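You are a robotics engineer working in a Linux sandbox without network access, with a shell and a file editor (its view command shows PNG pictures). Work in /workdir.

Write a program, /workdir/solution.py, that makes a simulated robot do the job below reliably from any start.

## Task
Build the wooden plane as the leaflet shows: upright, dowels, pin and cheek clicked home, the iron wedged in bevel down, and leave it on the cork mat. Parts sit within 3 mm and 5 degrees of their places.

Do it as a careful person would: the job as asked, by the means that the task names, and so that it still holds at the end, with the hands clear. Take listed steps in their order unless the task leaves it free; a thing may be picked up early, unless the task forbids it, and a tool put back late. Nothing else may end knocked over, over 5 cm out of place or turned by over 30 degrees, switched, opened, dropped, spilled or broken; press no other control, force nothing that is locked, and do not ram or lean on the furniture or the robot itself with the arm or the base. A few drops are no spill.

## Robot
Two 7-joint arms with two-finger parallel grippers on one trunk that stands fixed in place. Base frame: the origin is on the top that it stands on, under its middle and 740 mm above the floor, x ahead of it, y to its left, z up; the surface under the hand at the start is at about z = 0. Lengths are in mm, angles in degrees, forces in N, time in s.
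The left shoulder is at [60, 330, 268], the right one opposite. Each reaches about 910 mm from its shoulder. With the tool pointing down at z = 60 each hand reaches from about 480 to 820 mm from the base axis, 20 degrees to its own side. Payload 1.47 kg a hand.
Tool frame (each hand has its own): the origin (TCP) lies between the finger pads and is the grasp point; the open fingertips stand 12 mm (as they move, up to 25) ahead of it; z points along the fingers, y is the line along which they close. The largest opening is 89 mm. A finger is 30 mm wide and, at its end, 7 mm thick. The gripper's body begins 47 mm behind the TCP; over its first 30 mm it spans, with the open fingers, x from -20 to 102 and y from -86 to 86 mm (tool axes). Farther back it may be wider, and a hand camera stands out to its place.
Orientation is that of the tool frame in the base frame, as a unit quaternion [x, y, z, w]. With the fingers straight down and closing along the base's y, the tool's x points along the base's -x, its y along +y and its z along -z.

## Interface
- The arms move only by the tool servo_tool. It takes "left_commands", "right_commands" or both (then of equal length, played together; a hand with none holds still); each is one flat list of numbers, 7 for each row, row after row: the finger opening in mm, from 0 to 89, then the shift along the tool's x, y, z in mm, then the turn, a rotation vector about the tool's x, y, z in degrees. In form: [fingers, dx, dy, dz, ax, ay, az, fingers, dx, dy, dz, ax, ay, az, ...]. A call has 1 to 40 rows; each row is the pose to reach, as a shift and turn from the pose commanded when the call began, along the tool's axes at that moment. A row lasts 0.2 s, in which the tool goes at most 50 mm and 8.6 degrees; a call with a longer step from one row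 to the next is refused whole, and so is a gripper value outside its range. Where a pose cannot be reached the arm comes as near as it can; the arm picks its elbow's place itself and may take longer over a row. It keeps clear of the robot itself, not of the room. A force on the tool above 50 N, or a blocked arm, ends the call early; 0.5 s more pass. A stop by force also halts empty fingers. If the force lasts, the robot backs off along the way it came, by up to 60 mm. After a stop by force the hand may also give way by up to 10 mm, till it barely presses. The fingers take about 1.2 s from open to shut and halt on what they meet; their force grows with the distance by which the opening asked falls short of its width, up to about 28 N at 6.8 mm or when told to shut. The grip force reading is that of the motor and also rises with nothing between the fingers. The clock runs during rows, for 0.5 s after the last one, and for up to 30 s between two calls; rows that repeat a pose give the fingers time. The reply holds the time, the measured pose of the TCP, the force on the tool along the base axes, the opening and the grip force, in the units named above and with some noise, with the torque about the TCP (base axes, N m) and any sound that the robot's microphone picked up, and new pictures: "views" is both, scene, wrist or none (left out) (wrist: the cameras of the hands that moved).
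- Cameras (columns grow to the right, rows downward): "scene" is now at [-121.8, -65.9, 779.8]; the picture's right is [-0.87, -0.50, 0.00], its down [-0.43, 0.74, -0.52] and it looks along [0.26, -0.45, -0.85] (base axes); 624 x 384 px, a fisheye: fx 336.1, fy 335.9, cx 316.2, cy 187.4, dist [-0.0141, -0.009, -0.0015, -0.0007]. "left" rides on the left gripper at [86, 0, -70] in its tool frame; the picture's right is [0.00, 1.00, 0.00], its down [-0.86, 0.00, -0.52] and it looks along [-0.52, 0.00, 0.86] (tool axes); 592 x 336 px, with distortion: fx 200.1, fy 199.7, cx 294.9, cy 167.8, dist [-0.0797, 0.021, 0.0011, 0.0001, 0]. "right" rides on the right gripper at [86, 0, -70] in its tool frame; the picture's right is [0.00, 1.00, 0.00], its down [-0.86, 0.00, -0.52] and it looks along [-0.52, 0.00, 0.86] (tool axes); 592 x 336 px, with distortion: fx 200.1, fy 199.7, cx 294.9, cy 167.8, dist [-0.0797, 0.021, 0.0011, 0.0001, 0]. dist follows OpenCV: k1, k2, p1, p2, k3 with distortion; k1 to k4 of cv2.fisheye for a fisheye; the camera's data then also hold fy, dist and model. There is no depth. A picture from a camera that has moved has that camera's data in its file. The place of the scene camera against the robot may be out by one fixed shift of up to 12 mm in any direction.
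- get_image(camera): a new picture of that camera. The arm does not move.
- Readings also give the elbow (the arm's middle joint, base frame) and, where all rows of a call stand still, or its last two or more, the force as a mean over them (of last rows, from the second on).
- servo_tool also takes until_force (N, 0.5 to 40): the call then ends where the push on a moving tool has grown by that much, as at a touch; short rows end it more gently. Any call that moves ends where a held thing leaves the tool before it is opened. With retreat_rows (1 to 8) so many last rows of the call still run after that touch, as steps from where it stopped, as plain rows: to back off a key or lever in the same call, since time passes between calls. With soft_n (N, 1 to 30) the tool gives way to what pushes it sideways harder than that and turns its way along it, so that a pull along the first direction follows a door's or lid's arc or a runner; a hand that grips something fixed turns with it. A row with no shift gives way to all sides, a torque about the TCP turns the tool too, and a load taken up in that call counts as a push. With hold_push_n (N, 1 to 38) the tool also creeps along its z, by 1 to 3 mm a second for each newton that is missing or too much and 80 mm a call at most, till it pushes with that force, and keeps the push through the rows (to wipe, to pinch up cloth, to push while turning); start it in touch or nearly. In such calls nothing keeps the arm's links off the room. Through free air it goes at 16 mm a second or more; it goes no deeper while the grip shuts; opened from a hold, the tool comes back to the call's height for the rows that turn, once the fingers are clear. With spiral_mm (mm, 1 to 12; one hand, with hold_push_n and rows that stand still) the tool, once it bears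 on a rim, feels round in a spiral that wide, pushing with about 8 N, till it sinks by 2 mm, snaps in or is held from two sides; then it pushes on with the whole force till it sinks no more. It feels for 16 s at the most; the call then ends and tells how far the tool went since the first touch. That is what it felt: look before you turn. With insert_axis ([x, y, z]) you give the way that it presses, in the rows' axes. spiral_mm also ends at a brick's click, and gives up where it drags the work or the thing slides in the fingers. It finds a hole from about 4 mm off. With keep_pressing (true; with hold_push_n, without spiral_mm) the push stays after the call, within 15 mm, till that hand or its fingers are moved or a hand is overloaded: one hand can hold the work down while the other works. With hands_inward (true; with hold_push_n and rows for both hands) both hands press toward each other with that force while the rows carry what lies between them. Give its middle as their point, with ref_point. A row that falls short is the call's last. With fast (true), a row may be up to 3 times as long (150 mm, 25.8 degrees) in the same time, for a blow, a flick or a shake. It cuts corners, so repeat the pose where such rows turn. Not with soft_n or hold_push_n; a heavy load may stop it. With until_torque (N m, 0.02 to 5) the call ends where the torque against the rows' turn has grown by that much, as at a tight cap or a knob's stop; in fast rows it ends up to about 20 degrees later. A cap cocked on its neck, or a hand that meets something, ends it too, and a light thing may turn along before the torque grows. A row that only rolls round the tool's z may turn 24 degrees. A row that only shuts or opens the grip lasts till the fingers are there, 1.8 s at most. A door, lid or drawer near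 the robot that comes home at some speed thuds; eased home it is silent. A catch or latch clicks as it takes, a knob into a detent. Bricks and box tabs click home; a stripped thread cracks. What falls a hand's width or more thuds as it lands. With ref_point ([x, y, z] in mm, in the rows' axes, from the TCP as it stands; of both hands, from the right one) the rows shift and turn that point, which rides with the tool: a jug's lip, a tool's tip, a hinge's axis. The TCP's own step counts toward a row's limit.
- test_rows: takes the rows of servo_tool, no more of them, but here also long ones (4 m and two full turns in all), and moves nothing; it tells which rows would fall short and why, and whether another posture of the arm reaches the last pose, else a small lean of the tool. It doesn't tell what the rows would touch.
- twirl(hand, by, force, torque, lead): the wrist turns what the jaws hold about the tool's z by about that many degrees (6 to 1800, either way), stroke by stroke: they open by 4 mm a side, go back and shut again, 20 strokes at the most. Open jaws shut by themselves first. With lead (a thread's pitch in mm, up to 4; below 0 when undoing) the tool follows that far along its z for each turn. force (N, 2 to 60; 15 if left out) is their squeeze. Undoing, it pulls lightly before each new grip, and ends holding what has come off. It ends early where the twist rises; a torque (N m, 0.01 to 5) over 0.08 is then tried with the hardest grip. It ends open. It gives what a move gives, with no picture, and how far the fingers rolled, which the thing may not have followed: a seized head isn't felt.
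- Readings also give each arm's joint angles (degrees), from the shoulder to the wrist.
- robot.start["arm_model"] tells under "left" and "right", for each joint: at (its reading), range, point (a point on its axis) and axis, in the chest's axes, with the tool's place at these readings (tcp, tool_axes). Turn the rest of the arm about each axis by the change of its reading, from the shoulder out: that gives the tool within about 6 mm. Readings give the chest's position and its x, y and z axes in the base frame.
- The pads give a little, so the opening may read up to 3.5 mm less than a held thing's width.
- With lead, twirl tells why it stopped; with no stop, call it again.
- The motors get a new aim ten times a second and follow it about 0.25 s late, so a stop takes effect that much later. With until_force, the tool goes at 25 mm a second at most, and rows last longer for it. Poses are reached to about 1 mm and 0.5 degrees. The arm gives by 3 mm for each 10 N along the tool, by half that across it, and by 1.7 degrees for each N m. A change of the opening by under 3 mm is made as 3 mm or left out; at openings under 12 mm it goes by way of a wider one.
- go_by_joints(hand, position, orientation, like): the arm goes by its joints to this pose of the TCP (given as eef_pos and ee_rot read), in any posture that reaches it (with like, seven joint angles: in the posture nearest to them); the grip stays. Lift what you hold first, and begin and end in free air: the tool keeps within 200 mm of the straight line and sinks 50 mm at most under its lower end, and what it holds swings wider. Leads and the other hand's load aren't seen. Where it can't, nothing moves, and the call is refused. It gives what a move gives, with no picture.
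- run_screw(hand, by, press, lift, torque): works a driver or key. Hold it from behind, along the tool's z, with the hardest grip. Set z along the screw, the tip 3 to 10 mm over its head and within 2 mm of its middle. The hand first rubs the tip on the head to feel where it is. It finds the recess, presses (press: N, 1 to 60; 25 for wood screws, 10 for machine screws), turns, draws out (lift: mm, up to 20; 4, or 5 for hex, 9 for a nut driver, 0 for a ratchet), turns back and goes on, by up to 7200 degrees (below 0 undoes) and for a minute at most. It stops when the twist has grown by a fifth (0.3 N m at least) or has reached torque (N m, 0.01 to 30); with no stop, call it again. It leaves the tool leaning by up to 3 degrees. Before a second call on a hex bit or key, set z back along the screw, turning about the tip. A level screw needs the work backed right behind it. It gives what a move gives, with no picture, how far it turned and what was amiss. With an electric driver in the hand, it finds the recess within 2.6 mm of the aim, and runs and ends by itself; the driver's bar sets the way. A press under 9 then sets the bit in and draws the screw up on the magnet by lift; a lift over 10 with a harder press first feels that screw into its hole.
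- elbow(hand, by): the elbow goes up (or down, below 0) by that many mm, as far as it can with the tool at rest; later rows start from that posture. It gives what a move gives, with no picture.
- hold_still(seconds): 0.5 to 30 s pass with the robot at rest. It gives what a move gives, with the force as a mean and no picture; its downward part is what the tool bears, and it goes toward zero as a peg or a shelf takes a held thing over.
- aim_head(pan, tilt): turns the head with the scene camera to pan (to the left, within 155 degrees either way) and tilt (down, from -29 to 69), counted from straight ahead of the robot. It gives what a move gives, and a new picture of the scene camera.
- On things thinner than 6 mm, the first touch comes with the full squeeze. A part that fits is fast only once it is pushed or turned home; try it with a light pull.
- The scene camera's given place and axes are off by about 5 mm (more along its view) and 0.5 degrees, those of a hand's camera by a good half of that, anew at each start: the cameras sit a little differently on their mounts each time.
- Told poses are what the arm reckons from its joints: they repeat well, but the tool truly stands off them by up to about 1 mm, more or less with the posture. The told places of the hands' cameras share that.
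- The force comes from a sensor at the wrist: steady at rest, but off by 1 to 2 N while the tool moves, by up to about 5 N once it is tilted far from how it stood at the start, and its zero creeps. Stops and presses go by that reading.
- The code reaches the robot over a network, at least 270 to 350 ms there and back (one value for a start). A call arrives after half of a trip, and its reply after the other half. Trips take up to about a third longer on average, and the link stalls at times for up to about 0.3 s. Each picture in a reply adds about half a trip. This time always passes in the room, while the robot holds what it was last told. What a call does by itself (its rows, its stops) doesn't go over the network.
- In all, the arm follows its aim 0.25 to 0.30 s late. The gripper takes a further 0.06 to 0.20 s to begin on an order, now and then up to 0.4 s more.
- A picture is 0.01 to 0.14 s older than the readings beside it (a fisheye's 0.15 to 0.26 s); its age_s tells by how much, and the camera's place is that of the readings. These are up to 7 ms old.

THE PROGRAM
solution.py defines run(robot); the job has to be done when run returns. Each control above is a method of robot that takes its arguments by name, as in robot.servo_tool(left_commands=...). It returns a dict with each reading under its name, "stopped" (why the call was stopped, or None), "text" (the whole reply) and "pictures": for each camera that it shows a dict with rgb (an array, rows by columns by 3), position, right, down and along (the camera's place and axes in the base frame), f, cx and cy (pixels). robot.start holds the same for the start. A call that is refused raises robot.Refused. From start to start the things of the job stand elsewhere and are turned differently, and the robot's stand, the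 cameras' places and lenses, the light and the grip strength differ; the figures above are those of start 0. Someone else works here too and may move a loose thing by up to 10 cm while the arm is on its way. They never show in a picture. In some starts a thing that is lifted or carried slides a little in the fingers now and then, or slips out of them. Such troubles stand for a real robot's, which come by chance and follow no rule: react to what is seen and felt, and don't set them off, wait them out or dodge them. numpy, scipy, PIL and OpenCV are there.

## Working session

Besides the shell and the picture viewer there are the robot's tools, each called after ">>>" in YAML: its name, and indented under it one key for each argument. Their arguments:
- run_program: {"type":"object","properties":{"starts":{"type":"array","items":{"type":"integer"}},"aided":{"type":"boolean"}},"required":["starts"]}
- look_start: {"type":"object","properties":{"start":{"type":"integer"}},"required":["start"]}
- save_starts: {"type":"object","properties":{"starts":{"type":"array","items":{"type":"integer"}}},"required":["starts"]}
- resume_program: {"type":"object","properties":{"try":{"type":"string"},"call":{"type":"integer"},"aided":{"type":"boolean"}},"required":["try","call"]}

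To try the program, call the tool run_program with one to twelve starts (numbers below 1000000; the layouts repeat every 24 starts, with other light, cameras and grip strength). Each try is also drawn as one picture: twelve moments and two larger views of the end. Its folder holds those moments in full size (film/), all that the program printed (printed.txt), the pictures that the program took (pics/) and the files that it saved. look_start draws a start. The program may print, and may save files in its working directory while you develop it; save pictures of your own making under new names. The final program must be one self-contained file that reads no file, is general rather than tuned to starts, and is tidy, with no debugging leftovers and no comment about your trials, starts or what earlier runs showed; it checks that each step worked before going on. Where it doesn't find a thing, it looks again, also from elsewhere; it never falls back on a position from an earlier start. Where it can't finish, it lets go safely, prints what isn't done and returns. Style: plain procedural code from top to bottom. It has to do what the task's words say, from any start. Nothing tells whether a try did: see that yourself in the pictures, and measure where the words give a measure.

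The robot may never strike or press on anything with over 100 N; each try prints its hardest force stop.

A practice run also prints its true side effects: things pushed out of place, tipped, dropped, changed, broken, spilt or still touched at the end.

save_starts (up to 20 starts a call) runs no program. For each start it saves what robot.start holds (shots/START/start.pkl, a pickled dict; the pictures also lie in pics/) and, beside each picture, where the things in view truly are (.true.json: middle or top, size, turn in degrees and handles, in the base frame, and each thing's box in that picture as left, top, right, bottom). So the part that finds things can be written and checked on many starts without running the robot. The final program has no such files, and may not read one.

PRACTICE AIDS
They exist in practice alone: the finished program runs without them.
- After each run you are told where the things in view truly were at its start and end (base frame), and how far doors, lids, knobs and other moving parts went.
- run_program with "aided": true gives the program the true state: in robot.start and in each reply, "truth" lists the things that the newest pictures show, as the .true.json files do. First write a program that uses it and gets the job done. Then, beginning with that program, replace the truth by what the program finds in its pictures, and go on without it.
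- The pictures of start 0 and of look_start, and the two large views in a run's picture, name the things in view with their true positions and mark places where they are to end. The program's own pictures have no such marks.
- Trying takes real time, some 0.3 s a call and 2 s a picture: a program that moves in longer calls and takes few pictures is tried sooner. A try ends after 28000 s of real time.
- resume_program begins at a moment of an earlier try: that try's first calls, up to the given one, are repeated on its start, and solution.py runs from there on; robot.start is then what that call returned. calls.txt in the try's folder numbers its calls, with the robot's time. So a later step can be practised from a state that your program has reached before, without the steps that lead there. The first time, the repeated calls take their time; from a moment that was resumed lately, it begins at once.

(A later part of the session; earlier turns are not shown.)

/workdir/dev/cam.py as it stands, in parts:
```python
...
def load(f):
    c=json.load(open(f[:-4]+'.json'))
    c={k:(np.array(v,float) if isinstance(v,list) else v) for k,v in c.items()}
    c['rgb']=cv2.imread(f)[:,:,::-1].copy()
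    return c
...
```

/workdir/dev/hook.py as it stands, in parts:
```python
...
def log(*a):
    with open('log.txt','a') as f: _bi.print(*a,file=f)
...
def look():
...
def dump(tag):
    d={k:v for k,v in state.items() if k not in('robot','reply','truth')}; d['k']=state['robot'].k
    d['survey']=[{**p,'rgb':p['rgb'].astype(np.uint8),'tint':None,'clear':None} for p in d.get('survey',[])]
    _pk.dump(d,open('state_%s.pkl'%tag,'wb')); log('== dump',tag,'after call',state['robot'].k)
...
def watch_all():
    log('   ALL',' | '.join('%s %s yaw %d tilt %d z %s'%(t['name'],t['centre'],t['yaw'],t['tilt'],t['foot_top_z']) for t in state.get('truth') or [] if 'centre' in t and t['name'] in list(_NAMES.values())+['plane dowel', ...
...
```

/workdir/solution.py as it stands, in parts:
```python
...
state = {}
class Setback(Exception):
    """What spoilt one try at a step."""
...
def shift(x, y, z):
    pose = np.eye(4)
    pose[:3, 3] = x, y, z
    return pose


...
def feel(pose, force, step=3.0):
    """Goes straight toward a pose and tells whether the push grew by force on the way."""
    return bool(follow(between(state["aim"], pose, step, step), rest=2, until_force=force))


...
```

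```bash
cd /workdir; cat src/60_steps.py; cat dev/hook.py dev/build.sh dev/sum.py dev/off.py dev/pm.py
```

```text
# ---------------------------------------------------------------- handling parts

UP = np.array([0.0, 0.0, 1.0])
PECKS = [(x, y, 0.0) for x, y in [(0, 0), *ring(1.4, 6), *ring(2.7, 12)]]


def pinch(x, y, height, yaw, lean, width):
    """The grip whose fingertips stand at x, y of a part's frame, with their lower corners at height."""
    tips = shift(x, y, height + 15 * abs(np.sin(np.radians(lean))))
    return tips @ down(yaw, lean) @ shift(0, 0, -tip_ahead(width))


def edge_grips(places, height):
    """Grips across a wooden part's sole and top, each given as (x, yaw, lean)."""
    return [pinch(x, 26, height, yaw, lean, 52) for x, yaw, lean in places]


def grasp(pose, grip, width, corners):
    """Comes down on a part and shuts the fingers on it; gives the grip as it came out."""
    state["opening"] = width + 16
    move(raised(pose @ grip, 55))
    if feel(pose @ grip, 8):
        raise Setback("the fingers met something on their way down")
    set_fingers(max(width - 12, 0))
    if abs(state["width"] - width) > 2.5:
        raise Setback("the fingers did not close on the part")
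    x, _, z = (inverse(pose @ grip) @ state["tool"])[:3, 3]
    grip = grip @ shift(x, 0, z)
    state["held"] = {"grip": grip, "width": width, "corners": apply(inverse(grip), corners), "source": state["aim"]}
    return grip


def release(hover):
    """Takes the push off the tool, opens the fingers and draws back to a hover."""
    state["held"] = None
    follow([state["tool"]], rest=2)
    set_fingers(min(state["width"] + 16, 89))
    move(shift(*(hover[:3, 3] - state["aim"][:3, 3]) * 0.4) @ state["aim"], 8)
    move(hover)


def feed(seat, back, mouth, offsets):
    """Feeds the held part toward its seat, from back, till it is past the mouth; gives the seat that took it."""
    for offset in offsets:
        place = shift(*offset) @ seat
        move(shift(*back * (mouth + 5)) @ place, 4)
        for force, least in ((5, 0.9), (10, 2.5)):
            touched = feel(shift(*back * (mouth - 4.5)) @ place, force, 1)
            depth = mouth - (state["tool"][:3, 3] - place[:3, 3]) @ back
            log("   feed", np.array(offset), "depth %.1f" % depth)
            if not touched or depth > 2.5:
                return place
            if depth < least:
                break
    move(shift(*back * (mouth + 5)) @ seat, 4)
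    raise Setback("the part did not find its way in")


def clear_hand():
    """Lays a held part down where it was taken, and raises the open hand."""
    if state["held"]:
        source = state["held"]["source"]
        move(raised(state["aim"], 40), 10)
        travel(raised(source, 85))
        if state["held"]["width"] < 12:
            source = feed(source, UP, 16, PECKS)
        feel(raised(source, -4), 5)
    release(raised(state["tool"], np.clip(150 - state["tool"][2, 3], 10, 100)))


def prod(point, direction, tool, force, depth):
    """Pushes with the shut fingertips on a point, along a direction; tool gives their orientation."""
    def at(ahead):
        return shift(*(point + direction * ahead - tool[:3, 3])) @ tool @ shift(0, 0, -tip_ahead(0))

    state["opening"] = 0
    travel(raised(at(-25), 30), at(0))
    move(at(-12), 10)
    feel(at(depth), force, 1)
    move(at(-25), 10)
    move(raised(at(-25), 50))


# ---------------------------------------------------------------- the leaflet's steps

def bring(name, grips, width, target, corners):
    """Carries a thing low over the mat to the target, where the arm can work on it."""
    for _ in range(4):
        state["opening"] = 89
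        pose, grip = locate(name, grips, target, 70 if name == "upright" else 100)
        distance, angle = apart(pose, target)
        if distance < 5 and angle < 3:
            return
        grip = grasp(pose, grip, width, corners)
        move(raised(pose @ grip, 8), 4)
        move(raised(target @ grip, 6), 10)
        feel(raised(target @ grip, -3), 5, 1)
        release(raised(target @ grip, 80))
        state["at"][name] = target
    raise Setback("it does not stay where it is set down")


def lay_cherry():
    """Lays the cherry cheek where the arm can work on all of it."""
    site = state["at"]["mat"] @ flat(68, 0, MAT_TOP, -90)
    places = [(side * x, yaw + side * skew, lean) for x, skew in ((50, 0), (60, 0), (60, 12))
              for lean in (-15, -25, -35, -45) for side, yaw in ((1, 0), (-1, 180))]
    bring("cherry", edge_grips(places, 1.5), 52, site, wood_solid("cherry")[1])
    state["at"]["body"] = state["at"].pop("cherry")
    state["built"] = [wood_solid("cherry")]


def fit_rod(number):
    """Takes a dowel or the pin from its slot in the block and clicks it into its hole in the cherry cheek."""
    name, width = ("pin", 10) if number == 4 else ("dowel", 8)
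    corners = prism(ring(width / 2, 16), 0, 55)
    in_block, in_cheek = shift(SLOTS[number], 0, 8), shift(*HOLES[number], 3)
    hold = shift(0, 0, 55) @ down(0, -15 if number < 2 else 15)
    state["opening"] = 89
    block, grip = locate("block", [in_block @ turn(z=yaw) @ hold for yaw in (0, 180)], height=75)
    source = block @ grip @ inverse(hold)
    grip = grasp(source, hold, width, corners)
    move(raised(source @ grip, 72), 10)
    body, _ = locate("body", [in_cheek @ grip], height=75)
    seat = body @ in_cheek @ grip
    move(raised(seat, 32), 15)
    look(); watch()
    state["heard"] = ""
    seat = feed(seat, UP, 6, PECKS)
    for force in (24, 32):
        if "snap" not in state["heard"]:
            feel(raised(seat, -force * 0.42), force - max(state["force"][2], 0), 1)
    if "snap" not in state["heard"]:
        raise Setback("no click was heard")
    state["built"].append((name, apply(in_cheek, corners)))
    state["in block"].discard(number)
    release(raised(seat, 75))


def fit_wood(name, places):
    """Slides a block or the walnut cheek down over the rods; the cheek is pressed till it clicks."""
    part = WOOD[name]
    grips = edge_grips(places, 1.5 if name == "walnut" else 20)
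    mouth = 58 - part["seat"]
    state["opening"] = 89
    _, grip = locate(name, grips, raised(state["at"]["body"], part["seat"]))
    body, _ = locate("body", [raised(grip, part["seat"])])
    source, grip = locate(name, grips, raised(body, part["seat"]))
    grip = grasp(source, grip, 52, wood_solid(name)[1])
    move(raised(source @ grip, 80), 15)
    seat = raised(body, part["seat"]) @ grip
    travel(raised(seat, mouth + 18), seat)
    look(); watch()
    state["heard"] = ""
    seat = feed(seat, UP, mouth, PECKS)
    touched = feel(raised(seat, -14), 30, 1) if name == "walnut" else feel(raised(seat, -4), 8)
    log("   seat %.1f" % (state["tool"][2, 3] - seat[2, 3]))
    if not touched or state["tool"][2, 3] - seat[2, 3] > 6:
        raise Setback("it did not come down on its seat")
    release(raised(seat, 100))
    look(); watch()
    state["built"].append(wood_solid(name, part["seat"]))


def press_walnut():
    """Presses on the walnut cheek if it has not clicked yet."""
    for x in (0, -45, 55):
        if "snap" not in state["heard"]:
            body = state["at"]["body"]
            prod(apply(body, [x, 22, 58]), -UP, body @ down(180, 0), 35, 16)
    if "snap" not in state["heard"]:
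        raise Setback("no click was heard")


def roll_over():
    """Rolls the body over the edge of its sole with the shut fingertips."""
    def pushing(angle, gap=0.0):
        _, y, z = apply(turn(x=angle), [0, 52 + gap, 49])
        return pinch(3, y + 8, z - 8, 180, -25, 0)

    state["opening"] = 89
    body, _ = locate("body", [raised(pushing(0, -34), 5)], height=80)
    set_fingers(0)
    move(raised(body @ pushing(0, 9), 35))
    if feel(body @ pushing(0, 9), 6):
        raise Setback("the fingers met something on their way down")
    follow([body @ pushing(angle) for angle in np.linspace(0, 52, 18)], until_force=10)
    move(raised(state["aim"], 60))
    set_fingers(89)
    upright = spot(look(), "upright", body @ shift(0, -35, 0))
    if upright is None:
        raise Setback("the body did not roll onto its sole")
    state["at"]["upright"] = upright


def set_upright():
    grips = [shift(x, 0, 42) @ down(180, -35) for x in (-20, -35, -50, -65)]
    bring("upright", grips, 58, state["at"]["mat"] @ flat(86, 0, MAT_TOP, -90), prism(rectangle(95, 29), 0, 52))


def fit_blade(name):
    """Slides the iron down the bed to the sole, or drives the wedge in between the iron and the pin."""
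    if name == "iron":
        in_body, mouth = BED @ shift(-66, 0, 0), 63.5
        grips = [pinch(-45, 0, -3.5, 180, -15, 38), pinch(-53, 0, -3, 0, 0, 38), pinch(-53, 0, -5, 0, -15, 38)]
    else:
        in_body, mouth = BED @ shift(-54.5, 0, 4), 57.5
        grips = [pinch(-30, 0, 1, yaw, lean, 38) for yaw, lean in ((180, -15), (0, 0), (0, -15), (0, 10))]
    state["opening"] = 89
    body, _ = locate("upright", [shift(-20, 0, 42) @ down(180, -35)], height=90)
    source, grip = locate(name, grips, body @ in_body, 80)
    grip = grasp(source, grip, 38, BLADES[name])
    move(raised(source @ grip, 10), 4)
    move(raised(source @ grip, 105), 15)
    bed = body @ in_body
    back, across = -bed[:3, 0], bed[:3, 1]
    seat = bed @ shift(0, 0, 1.8) @ grip
    travel(raised(shift(*back * (mouth + 8)) @ seat, 45), seat)
    move(shift(*back * (mouth + 8)) @ seat, 10)
    look(); watch()
    place = feed(seat, back, mouth - 3, [across * side for side in (0, 1.2, -1.2, 2.4, -2.4)])
    bed = shift(*(place[:3, 3] - seat[:3, 3])) @ bed
    feel(bed @ shift(-10, 0, 1.2) @ grip, 8, 2)
    if name == "iron":
        feel(bed @ shift(8, 0, -0.5) @ grip, 5, 1)
    else:
        feel(bed @ shift(14, 0, -2.5) @ grip, 24, 1)
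    log("   depth", (inverse(bed) @ state["tool"] @ inverse(grip))[:3, 3])
    release(raised(state["tool"] @ shift(0, 0, -30), 40))
    look(); watch()
    state["clear height"] = 102.0


def begin(robot):
    """Notes the start and brings both hands up and clear of the leaflet."""
    state.update({"robot": robot, "model": robot.start["arm_model"]["right"], "opening": 89.0, "heard": "",
                  "chest": np.array(robot.start["chest position"], float), "mount": np.zeros(6), "at": {},
                  "tints": dict(TINTS), "held": None, "dropped": None, "clear height": 72.0,
                  "in block": set(range(5))})
    take_in(robot.start)
    left = measured(robot.start, "left")
    over = shift(left[0, 3] - 40, left[1, 3], 380) @ down()
    poses = between(left, over, 40) + between(over, shift(330, 220, 420) @ down(), 40)
    take_in(robot.servo_tool(left_commands=rows_for(poses, left, 89.0)))
    x, y, z = state["tool"][:3, 3]
    move(shift(min(x, 370), y, max(z, 360 if x > 300 else 300)) @ down())


def look_around():
    find_surroundings()
    calibrate()
    survey((80, 45, -45, -85))


STEPS = [
    ("look around", look_around),
    ("lay out the cherry cheek", lay_cherry),
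    ("click in the first dowel", fit_rod, 0),
    ("click in the second dowel", fit_rod, 1),
    ("click in the third dowel", fit_rod, 2),
    ("click in the fourth dowel", fit_rod, 3),
    ("click in the pin", fit_rod, 4),
    ("fit the heel block", fit_wood, "heel", [(-50, yaw, lean) for yaw in (0, 180) for lean in (10, -10, 25, -25)]),
    ("fit the toe block", fit_wood, "toe", [(62, yaw, lean) for yaw in (0, 180) for lean in (10, -10, 25, -25)]),
    ("put on the walnut cheek", fit_wood, "walnut",
     [(-10, 180, -15), (-30, 180, -15), (-30, 180, -5), (0, 180, 0), (15, 180, 15), (30, 180, 10), (10, 180, 25)]),
    ("click the walnut cheek home", press_walnut),
    ("roll the body upright", roll_over),
    ("set the body square on the mat", set_upright),
    ("put in the iron", fit_blade, "iron"),
    ("drive in the wedge", fit_blade, "wedge"),
]


# ---- development only
import pickle as _pk, os as _os, builtins as _bi
np.set_printoptions(precision=2,suppress=True,linewidth=200)
def log(*a):
    with open('log.txt','a') as f: _bi.print(*a,file=f)
_look=look
def look():
    import sys
    p=_look()
    state['n']=state.get('n',0)+1
    q={k:v for k,v in p.items() if k not in('tint','clear')}; q['blue']=state['blue']; q['rgb']=p['rgb'].astype(np.uint8); q['mount']=state['mount'].copy(); q['truth']=state.get('truth')
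    f=sys._getframe(1); q['tag']=f.f_code.co_name+'<'+f.f_back.f_code.co_name
    q['known']={k:v for k,v in state.get('at',{}).items()}; q['held']=state['held']; q['in block']=set(state['in block']); q['step']=state.get('step'); q['built']=list(state.get('built',[])); q['tints']=dict(state['tints'])
    _pk.dump(q,open('p%03d.pkl'%state['n'],'wb'))
    p['n']=state['n']
    log('   look',state['n'],q['tag'])
    return p
class _Spy:
    def __init__(s,r,k=0): s._r=r; s.start=r.start; s.Refused=r.Refused; s.k=k
    def __getattr__(s,name):
        fn=getattr(s._r,name)
        def call(**kw):
            import sys
            f=sys._getframe(1); names=[]
            while f and len(names)<5 and f.f_code.co_name!='run':
                if f.f_code.co_name not in('follow','glide','<genexpr>','<listcomp>'): names.append(f.f_code.co_name)
                f=f.f_back
            s.k+=1
            try: r=fn(**kw)
            except Exception as e:
                log(s.k,name,'REFUSED',e); raise
            if r.get('truth'): state['truth']=r['truth']
            if 'right_eef_pos' in r:
                extra={k:v for k,v in r.items() if not k.startswith(('left','right','chest','head','stopped')) and k not in('text','time','stopped','truth','pictures')}
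                st=(r['stopped'] or '').replace('(right hand)','')
                st='TOUCH' if 'as much as was asked' in st else st[:200]
                log(s.k,'<'.join(names[:3]),{k:round(float(v)) if isinstance(v,float) else v for k,v in kw.items() if k not in('right_commands','left_commands','position','orientation','like','hand')} or '','t%.0f'%r['time'],r['right_eef_pos'],'F',r['right_wrist_force'],'w',r['right_width'],'q',' '.join('%d'%v for v in r['right_joint angles']),st,extra or '')
            elif name=='test_rows' and 'fall short' in r['text']: log(s.k,'test',r['text'][:300].replace('\n',' '))
            return r
        return call
_begin=begin
def begin(robot):
    _begin(_Spy(robot))
def dump(tag):
    d={k:v for k,v in state.items() if k not in('robot','reply','truth')}; d['k']=state['robot'].k
    d['survey']=[{**p,'rgb':p['rgb'].astype(np.uint8),'tint':None,'clear':None} for p in d.get('survey',[])]
    _pk.dump(d,open('state_%s.pkl'%tag,'wb')); log('== dump',tag,'after call',state['robot'].k)
def restore(robot,blob):
    import base64,zlib
    state.update(_pk.loads(zlib.decompress(base64.b64decode(blob)))); state['robot']=_Spy(robot,state['k'])
    state['survey']=[develop({**p,'rgb':p['rgb'].astype(np.float32)}) for p in state['survey']]
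    aim=state['aim']; take_in(robot.start); state['aim']=aim
_NAMES={'cherry':'cherry plane cheek','body':'cherry plane cheek','upright':'cherry plane cheek','heel':'heel block','toe':'toe block','walnut':'walnut plane cheek','block':'dowel block','iron':'thick plane iron','wedge':'plane wedge'}
def truth_of(name,pose):
    for t in state.get('truth') or []:
        if t['name']==_NAMES[name]:
            m=np.array([0,24.5,0]) if name=='upright' else middle_of(shape_of(name)[1])
            return 'ERR %s %.1f'%((apply(pose,m)-t['centre'])[:2],wrap(yaw_of(pose)-t['yaw']))
    return ''
def watch():
    out=[]
    for t in state.get('truth') or []:
        if 'centre' in t and t['name'] in list(_NAMES.values())+['plane dowel','brass cross pin'] and np.linalg.norm(np.array(t['centre'])-state['tool'][:3,3])<75:
            out.append('%s %s rel %s yaw %d tilt %d z %s'%(t['name'],t['centre'],np.array(t['centre'])-state['tool'][:3,3],t['yaw'],t['tilt'],t['foot_top_z']))
    log('   WATCH',' | '.join(out))
def watch_all():
    log('   ALL',' | '.join('%s %s yaw %d tilt %d z %s'%(t['name'],t['centre'],t['yaw'],t['tilt'],t['foot_top_z']) for t in state.get('truth') or [] if 'centre' in t and t['name'] in list(_NAMES.values())+['plane dowel','brass cross pin'] and np.linalg.norm(np.array(t['centre'])[:2]-state['tool'][:2,3])<130))
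def run(robot):
    import traceback
    first=0
    if 'BLOB' in globals(): restore(robot,BLOB); first=state['step']+1
    else: begin(robot)
    try:
        for k in range(first,min(len(STEPS),globals().get('LAST',99)+1)):
            state['step']=k; log('==== STEP',k,STEPS[k][0])
            for attempt in range(4):
                try:
                    if attempt: clear_hand()
                    STEPS[k][1](*STEPS[k][2:]); break
                except Setback as e:
                    log('==== SETBACK',e)
                    if state['dropped'] is not None and k not in (1,12):
                        state['opening']=89; move(raised(state['aim'],40)); look(); watch_all(); dump('drop'); raise
            else: raise Setback('gave up')
            dump('%02d'%k)
        log('==== DONE'); travel(polar(0,210,200,0,-10)); look()
    except Exception:
        log('==== FAILED',traceback.format_exc()); look()
#!/bin/bash
# build.sh [state.pkl] [extra.py]
cd /workdir
cat src/[0-8]*.py dev/hook.py > solution.py
if [ -n "$1" ] && [ "$1" != "-" ]; then python -c "import zlib,base64;print('BLOB='+repr(base64.b64encode(zlib.compress(open('$1','rb').read())).decode()))" >> solution.py; fi
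if [ -n "$2" ]; then cat $2 >> solution.py; fi
python -c "import ast;ast.parse(open('/workdir/solution.py').read())"
import sys,glob,re
for d in sorted(glob.glob('/workdir/runs/%s_*'%sys.argv[1]),key=lambda d:int(d.split('start')[-1])):
    try: L=open(d+'/log.txt').read().split('\n')
    except Exception: print(d,'no log'); continue
    ok=any('==== DONE' in l for l in L)
    step=0; pecks={}; notes=[]
    for l in L:
        if l.startswith('==== STEP'): step=int(l.split()[2])
        if l.startswith('   feed'): pecks[step]=pecks.get(step,0)+1
        if 'SETBACK' in l: notes.append('%d:%s'%(step,l[13:]))
        if re.match(r'^(\S+\.)?\w*(Error|Refused|Exception)\b',l): notes.append(l[:150])
        if re.search('above 50|blocked|overload',l): notes.append('%d:STOP'%step)
    t=[l for l in L if re.search(r' t\d+ ',l)]
    print(d.split('/')[-1],'DONE' if ok else 'FAIL@%d'%step, re.search(r' (t\d+) ',t[-1]).group(1), 'pecks',{k:v for k,v in pecks.items() if v>1},'surveys',sum('look' in l and 'survey<locate' in l for l in L)//5, 'joints',sum(bool(re.match(r'\d+ take_posture<',l)) for l in L)//2, notes or '')
import glob,pickle,sys,numpy as np,cv2
for f in sorted(glob.glob('/workdir/src/[0-8]*.py')): exec(compile(open(f).read(),f,'exec'))
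np.set_printoptions(precision=2,suppress=True,linewidth=170)
state['model']=pickle.load(open('/workdir/shots/0/start.pkl','rb'))['arm_model']['right']; state['chest']=np.array([0,0,268.]); state['mount']=np.zeros(6)
def loadp(run,n,mount=True):
    p=pickle.load(open(f'{run}/p{n:03d}.pkl','rb')); p['rgb']=p['rgb'].astype(np.float32)
    if mount:
        state['mount']=p['mount'][:6]
        if p.get('blue') is not None: state['blue']=p['blue']
    if mount and 'held' in p: state.update(held=p['held'],built=p['built'],at=dict(p['known']),**{'in block':p['in block']})
    return develop(p)
def truth(start):
    import json
    T={}
    for c in ('scene','right','left'):
        for t in json.load(open(f'/workdir/shots/{start%24}/pics/000_{c}.true.json'))['things']: T[t['name']]=t
    return T
def bgr(p,gain=1.3,s=1):
    im=np.clip(p['rgb'][...,::-1]*gain,0,255).astype(np.uint8).copy()
    return cv2.resize(im,None,fx=s,fy=s,interpolation=cv2.INTER_CUBIC) if s!=1 else im
def dots(im,uv,s=1,c=(0,255,0),r=1):
    for u,v in np.reshape(uv,(-1,2)):
        if abs(u)<2000 and abs(v)<2000: cv2.circle(im,(int(round(((u+.5)*s-.5)*16)),int(round(((v+.5)*s-.5)*16))),int(r*16),c,-1,cv2.LINE_AA,4)
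def tile(ims,cols,f='/tmp/m.png'):
    h=max(i.shape[0] for i in ims);w=max(i.shape[1] for i in ims)
    M=np.zeros((-(-len(ims)//cols)*h,cols*w,3),np.uint8)
    for k,i in enumerate(ims): M[(k//cols)*h:(k//cols)*h+i.shape[0],(k%cols)*w:(k%cols)*w+i.shape[1]]=i
    cv2.imwrite(f,M)
def hand_points(width):
    h=width/2
    pts=[(x,s*y,z) for s in(-1,1) for x,y,z in ((18,h+8,22),(-18,h+8,22),(20,h+42,-47),(-20,h+42,-47),(20,h+42,-77),(-20,h+42,-77),(102,25,-47),(105,25,-100),(38,55,-50),(-38,55,-50),(38,55,-130),(-38,55,-130))]
    pts+=[(46*np.cos(a),46*np.sin(a),z) for a in np.radians(np.arange(0,360,30)) for z in(-150,-220,-295)]
    return np.array(pts)
def leaf_clear(t,P):
    L=inverse(flat(t['centre'][0],t['centre'][1],0,t['yaw'])); q=apply(L,P)
    face=(np.abs(q[:,1])-96.5+0.364*q[:,2])*0.94; end=np.abs(q[:,0])-210
    return np.min(np.where((face>0)&(end>0),np.hypot(face,end),np.maximum(face,end)))
def tp(t,c=(0,0)): return flat(t['centre'][0],t['centre'][1],0,t['yaw'])@shift(-c[0],-c[1],0)
def log(*a): print(*a)
state.update(at={},tints=dict(TINTS),held=None,opening=89,**{'clear height':72,'in block':set()})
# pm.py run scale cols n...
exec(open('/workdir/dev/off.py').read())
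run=sys.argv[1]; s=float(sys.argv[2]); cols=int(sys.argv[3]); ims=[]
for n in sys.argv[4:]:
    p=loadp(run,int(n)); im=bgr(p,s=s); cv2.putText(im,n+' '+str(p.get('tag')),(4,14),0,0.45,(0,255,255),1); ims.append(im)
tile(ims,cols)
```

View /workdir/start0/pics/000_scene.png

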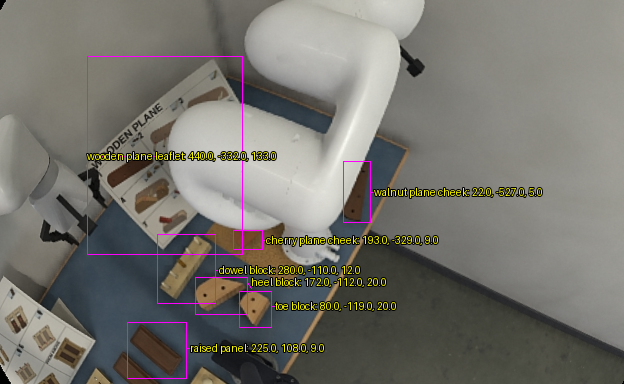

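```bash
cd /workdir; ls runs | tail -30; python dev/sum.py 029; python dev/sum.py 027; python -c "
import json
for t in json.load(open('shots/0/pics/000_scene.true.json'))['things']: print({k:v for k,v in t.items() if k!='box'})
"
```

```text
017_start2
018_start2
019_start2
020_start2
021_start2
022_start2
023_start10
023_start12
023_start21
023_start23
023_start4
023_start9
024_start2
025_start2
026_start2
027_start0
027_start1
027_start12
027_start3
027_start4
027_start9
028_start9
029_start0
029_start5
029_start6
029_start7
029_start8
029_start9
030_start6
031_start7
029_start0 FAIL@9 t663 pecks {9: 4} surveys 6 joints 0 ['9:it did not come down on its seat', '9:the walnut was not found within reach', '9:the walnut was not found within reach', '9:the walnut was not found within reach']
029_start5 FAIL@8 t385 pecks {7: 2} surveys 0 joints 0 ['8:the part slipped out of the fingers']
029_start6 DONE t825 pecks {4: 27, 5: 5, 6: 4, 8: 5} surveys 0 joints 0 ['4:the part did not find its way in']
029_start7 FAIL@9 t715 pecks {2: 2, 8: 2, 9: 4} surveys 6 joints 1 ['9:it did not come down on its seat', '9:the walnut was not found within reach', '9:the walnut was not found within reach', '9:the walnut was not found within reach']
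029_start8 FAIL@9 t697 pecks {2: 5, 5: 2, 6: 2, 9: 2} surveys 6 joints 0 ['9:it did not come down on its seat', '9:the walnut was not found within reach', '9:the walnut was not found within reach', '9:the walnut was not found within reach']
029_start9 FAIL@7 t363 pecks {4: 2, 5: 6} surveys 0 joints 0 ['7:the part slipped out of the fingers']
027_start0 FAIL@9 t555 pecks {3: 4, 5: 2, 6: 7, 8: 4} surveys 2 joints 0 
027_start1 DONE t872 pecks {5: 19, 6: 19, 9: 3, 11: 3} surveys 0 joints 2 
027_start3 FAIL@8 t589 pecks {6: 6, 7: 19, 8: 5} surveys 0 joints 0 
027_start4 FAIL@4 t282 pecks {} surveys 0 joints 1 
027_start9 FAIL@1 t141 pecks {} surveys 2 joints 1 
027_start12 DONE t745 pecks {3: 7, 9: 5, 11: 3} surveys 0 joints 1 
{'name': 'cork mat', 'top': [165.0, -330.0, 4.0], 'size': [246.0, 256.0], 'yaw': -90.0}
{'name': 'cherry plane cheek', 'centre': [193.0, -329.0, 9.0], 'size': [190.0, 52.0, 9.0], 'yaw': -100.0, 'tilt': 0, 'foot_top_z': [4.0, 13.0]}
{'name': 'heel block', 'centre': [172.0, -112.0, 20.0], 'size': [115.0, 52.0, 40.0], 'yaw': -115.0, 'tilt': 0, 'foot_top_z': [0.0, 40.0]}
{'name': 'toe block', 'centre': [80.0, -119.0, 20.0], 'size': [67.0, 52.0, 40.0], 'yaw': -89.0, 'tilt': 0, 'foot_top_z': [0.0, 40.0]}
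{'name': 'thick plane iron', 'centre': [243.0, -558.0, 18.0], 'size': [124.0, 38.0, 4.0], 'yaw': -104.0, 'tilt': 0, 'foot_top_z': [16.0, 20.0]}
{'name': 'plane wedge', 'centre': [175.0, -542.0, 21.0], 'size': [90.0, 38.0, 19.0], 'yaw': -104.0, 'tilt': 5, 'foot_top_z': [8.0, 35.0]}
{'name': 'plane dowel', 'centre': [280.0, -42.0, 36.0], 'size': [8.0, 8.0, 55.0], 'yaw': -89.0, 'tilt': 0, 'foot_top_z': [8.0, 63.0]}
{'name': 'plane dowel', 'centre': [280.0, -76.0, 36.0], 'size': [8.0, 8.0, 55.0], 'yaw': -89.0, 'tilt': 0, 'foot_top_z': [8.0, 63.0]}
{'name': 'plane dowel', 'centre': [281.0, -144.0, 36.0], 'size': [8.0, 8.0, 55.0], 'yaw': -89.0, 'tilt': 0, 'foot_top_z': [8.0, 63.0]}
{'name': 'plane dowel', 'centre': [281.0, -178.0, 36.0], 'size': [8.0, 8.0, 55.0], 'yaw': -89.0, 'tilt': 0, 'foot_top_z': [8.0, 63.0]}
{'name': 'brass cross pin', 'centre': [280.0, -110.0, 36.0], 'size': [10.0, 10.0, 55.0], 'yaw': -89.0, 'tilt': 0, 'foot_top_z': [8.0, 63.0]}
{'name': 'walnut plane cheek', 'centre': [22.0, -527.0, 5.0], 'size': [190.0, 52.0, 9.0], 'yaw': -72.0, 'tilt': 0, 'foot_top_z': [0.0, 9.0]}
{'name': 'dowel block', 'centre': [280.0, -110.0, 12.0], 'size': [164.0, 44.0, 24.0], 'yaw': -89.0, 'tilt': 0, 'foot_top_z': [0.0, 24.0]}
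{'name': 'ribbed rest', 'centre': [209.0, -550.0, 8.0], 'size': [90.0, 140.0, 16.0], 'yaw': -104.0, 'tilt': 0, 'foot_top_z': [0.0, 16.0]}
{'name': 'raised panel', 'centre': [225.0, 108.0, 9.0], 'size': [58.0, 140.0, 18.0], 'yaw': -90.0, 'tilt': 0, 'foot_top_z': [0.0, 18.0]}
{'name': 'wooden plane leaflet', 'centre': [440.0, -332.0, 133.0], 'size': [420.0, 193.0, 265.0], 'yaw': -97.0, 'tilt': 0, 'foot_top_z': [0.0, 265.0]}
```

```bash
cd /workdir; awk '/==== STEP 5/,/==== STEP 6/' runs/027_start1/log.txt | cut -c1-210 | head -60; grep -h "feed " runs/029_start8/log.txt | tr '\n' ';' | cut -c1-1500
```

```text
==== STEP 5 click in the fourth dowel
   costs [0.]
103 travel<hover_over<locate  t214 [257.8, -259.4, 137.4] F [0.1, -0.2, -0.4] w 88.3 q 52 -44 -20 166 -27 69 -37  
   look 26 locate<fit_rod
   spot body [ 234.02 -329.27    4.  ] -90.80 share 0.82
   hole misses [-0.13 -0.57 -0.27 -0.78]
   found body [ 233.81 -329.94    4.  ] -90.80 ERR [-0.19 -1.3 ] 0.2
   costs [0.08 0.63]
106 travel<hover_over<locate  t219 [275.0, -32.0, 138.1] F [0.1, -0.3, -0.5] w 88.3 q 68 -2 -9 134 -10 61 -28  
   look 27 locate<fit_rod
   spot block [279.34 -99.77   0.  ] -86.53 share 0.97
   found block [279.34 -99.77   0.  ] -86.53 ERR [-0.66 -0.77] -0.5
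109 move<grasp<fit_rod  t222 [277.0, -32.5, 117.8] F [0.0, 0.0, -0.3] w 23.9 q 67 0 -9 135 -10 57 -28  
110 feel<grasp<fit_rod {'until_force': 8} t227 [277.1, -32.0, 63.6] F [0.2, 0.1, -0.2] w 23.9 q 67 6 -9 138 -10 48 -27  
111 set_fingers<grasp<fit_rod  t229 [277.2, -31.9, 63.7] F [0.2, -0.1, -0.2] w 8.1 q 67 6 -9 138 -10 48 -27  
   look 28 grasp<fit_rod
113 move<fit_rod<<lambda>  t232 [276.9, -32.3, 136.2] F [0.5, -0.1, -0.3] w 8.1 q 66 -2 -7 134 -9 61 -28  
114 travel<fit_rod<<lambda>  t236 [259.7, -258.3, 137.6] F [0.1, 0.2, -0.4] w 8.1 q 52 -44 -20 166 -28 69 -37  
   look 29 fit_rod<<lambda>
   WATCH plane dowel [260.0, -257.0, 109.0] rel [  0.3   1.3 -28.6] yaw -90 tilt 0 z [82.0, 137.0]
117 move<feed<fit_rod  t241 [259.4, -258.2, 72.9] F [0.0, -0.3, -0.3] w 8.1 q 51 -32 -24 171 -33 52 -34  
118 feel<feed<fit_rod {'until_force': 5} t244 [259.5, -258.2, 67.0] F [0.0, -0.1, -0.2] w 8.1 q 50 -31 -24 171 -33 50 -33 TOUCH 
   feed [0. 0. 0.] depth 1.7
119 move<feed<fit_rod  t245 [260.9, -258.5, 73.0] F [0.1, -0.3, -0.3] w 8.1 q 51 -32 -24 171 -32 51 -34  
120 feel<feed<fit_rod {'until_force': 5} t247 [261.1, -258.0, 68.6] F [0.1, -0.4, 0.2] w 8.1 q 50 -30 -24 171 -33 50 -34 TOUCH 
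   feed [1.7 0.  0. ] depth 0.1
121 move<feed<fit_rod  t249 [260.6, -256.9, 73.2] F [-0.1, -0.1, -0.3] w 8.1 q 51 -32 -24 171 -32 51 -34  
122 feel<feed<fit_rod {'until_force': 5} t251 [260.6, -256.7, 68.6] F [-0.4, -0.3, 0.6] w 8.1 q 51 -30 -24 171 -33 50 -34 TOUCH 
   feed [0.85 1.47 0.  ] depth 0.1
123 move<feed<fit_rod  t253 [258.3, -256.7, 72.1] F [-0.1, -0.3, -0.1] w 8.1 q 51 -32 -23 171 -32 51 -34  
124 feel<feed<fit_rod {'until_force': 5} t255 [258.5, -256.6, 68.4] F [-0.6, -0.4, 0.5] w 8.1 q 51 -31 -24 171 -32 50 -33 TOUCH 
   feed [-0.85  1.47  0.  ] depth 0.3
125 move<feed<fit_rod  t256 [258.0, -258.2, 72.6] F [0.0, -0.2, -0.2] w 8.1 q 50 -32 -23 171 -32 52 -34  
126 feel<feed<fit_rod {'until_force': 5} t258 [257.8, -258.4, 68.4] F [-0.2, 0.0, 0.3] w 8.1 q 50 -31 -23 171 -33 50 -34 TOUCH 
   feed [-1.7  0.   0. ] depth 0.3
127 move<feed<fit_rod  t260 [258.3, -260.1, 72.8] F [-0.2, -0.1, -0.1] w 8.1 q 50 -32 -23 171 -32 52 -34  
128 feel<feed<fit_rod {'until_force': 5} t262 [258.4, -260.1, 68.7] F [-0.2, -0.5, 0.5] w 8.1 q 50 -31 -24 172 -33 50 -34 TOUCH 
   feed [-0.85 -1.47  0.  ] depth 0.0
129 move<feed<fit_rod  t264 [260.7, -260.0, 72.0] F [-0.2, 0.0, -0.2] w 8.1 q 50 -32 -24 171 -33 51 -34  
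130 feel<feed<fit_rod {'until_force': 5} t266 [260.6, -259.9, 68.4] F [-0.5, -0.1, 0.8] w 8.1 q 50 -31 -24 171 -33 50 -34 TOUCH 
   feed [ 0.85 -1.47  0.  ] depth 0.3
131 move<feed<fit_rod  t268 [262.8, -259.1, 72.1] F [-0.3, -0.1, -0.2] w 8.1 q 50 -31 -24 171 -32 51 -34  
132 feel<feed<fit_rod {'until_force': 5} t270 [262.6, -258.8, 68.3] F [0.0, -0.2, 0.4] w 8.1 q 50 -30 -24 171 -33 50 -34 TOUCH 
   feed [3.4 0.  0. ] depth 0.4
133 move<feed<fit_rod  t271 [261.9, -257.5, 72.7] F [-0.4, 0.0, -0.4] w 8.1 q 50 -31 -23 170 -32 51 -34  
134 feel<feed<fit_rod {'until_force': 5} t273 [262.3, -257.2, 68.4] F [0.0, 0.0, -0.2] w 8.1 q 50 -30 -23 171 -32 50 -34 TOUCH 
   feed [2.86 1.84 0.  ] depth 0.3
135 move<feed<fit_rod  t275 [261.1, -255.2, 72.9] F [0.0, -0.2, -0.2] w 8.1 q 50 -31 -23 170 -32 51 -34  
136 feel<feed<fit_rod {'until_force': 5} t278 [260.8, -255.2, 68.5] F [-0.3, -0.4, 0.1] w 8.1 q 50 -30 -23 171 -32 50 -34 TOUCH 
   feed [1.41 3.09 0.  ] depth 0.2
137 move<feed<fit_rod  t279 [259.0, -254.9, 72.9] F [0.0, 0.1, -0.1] w 8.1 q 50 -31 -23 171 -31 51 -34  
138 feel<feed<fit_rod {'until_force': 5} t281 [259.2, -255.0, 68.5] F [-0.2, 0.1, 0.6] w 8.1 q 50 -30 -23 171 -32 50 -34 TOUCH 
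   feed [-0.48  3.37  0.  ] depth 0.2
139 move<feed<fit_rod  t283 [257.7, -256.9, 72.8] F [-0.1, -0.1, -0.2] w 8.1 q 50 -32 -22 171 -31 51 -34  
140 feel<feed<fit_rod {'until_force': 5} t285 [257.6, -256.7, 68.6] F [-0.2, -0.1, 0.3] w 8.1 q 50 -31 -23 171 -32 50 -34 TOUCH 
   feed [-2.23  2.57  0.  ] depth 0.1
141 move<feed<fit_rod  t286 [255.7, -257.7, 72.0] F [-0.1, 0.0, -0.3] w 8.1 q 50 -32 -22 172 -32 51 -34  
142 feel<feed<fit_rod {'until_force': 5} t289 [255.9, -257.7, 68.7] F [-0.3, -0.2, 0.6] w 8.1 q 50 -31 -22 172 -32 50 -34 TOUCH 
   feed [-3.26  0.96  0.  ] depth 0.0
143 move<feed<fit_rod  t290 [256.0, -260.2, 72.1] F [0.0, 0.0, -0.3] w 8.1 q 49 -33 -22 172 -32 52 -34  
   feed [0. 0. 0.] depth 0.2;   feed [1.4 0.  0. ] depth 0.1;   feed [0.7  1.21 0.  ] depth 0.2;   feed [-0.7   1.21  0.  ] depth 0.4;   feed [-1.4  0.   0. ] depth 4.7;   feed [0. 0. 0.] depth 4.3;   feed [0. 0. 0.] depth 4.1;   feed [0. 0. 0.] depth 1.6;   feed [0. 0. 0.] depth 4.4;   feed [0. 0. 0.] depth 1.3;   feed [0. 0. 0.] depth 3.8;   feed [0. 0. 0.] depth 4.7;   feed [0. 0. 0.] depth 3.6;   feed [0. 0. 0.] depth 1.6;   feed [0. 0. 0.] depth 4.0;
```

```bash
cd /workdir; python - <<'E'
import re
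s=open('src/60_steps.py').read()
s=s.replace('''    if not touched or state["tool"][2, 3] - seat[2, 3] > 6:
        raise Setback("it did not come down on its seat")''','''    if "snap" not in state["heard"] and (state["tool"][2, 3] - seat[2, 3] > 6 or not touched and state["force"][2] < 5):
        raise Setback("it did not come down on its seat")''')
s=s.replace('''    for offset in offsets:
        place = shift(*offset) @ seat
''','''    if feel(shift(*back * (mouth + 3)) @ seat, 5):
        raise Setback("the part has slid in the fingers")
    for offset in offsets:
        place = shift(*offset) @ seat
''')
open('src/60_steps.py','w').write(s)
h=open('dev/hook.py').read()
h=h.replace('''                    log('==== SETBACK',e)
''','''                    log('==== SETBACK',e); look(); watch_all(); dump('set%02d_%d'%(k,attempt))
''')
open('dev/hook.py','w').write(h)
E
dev/build.sh; grep -c . solution.py
```

```text
975
```

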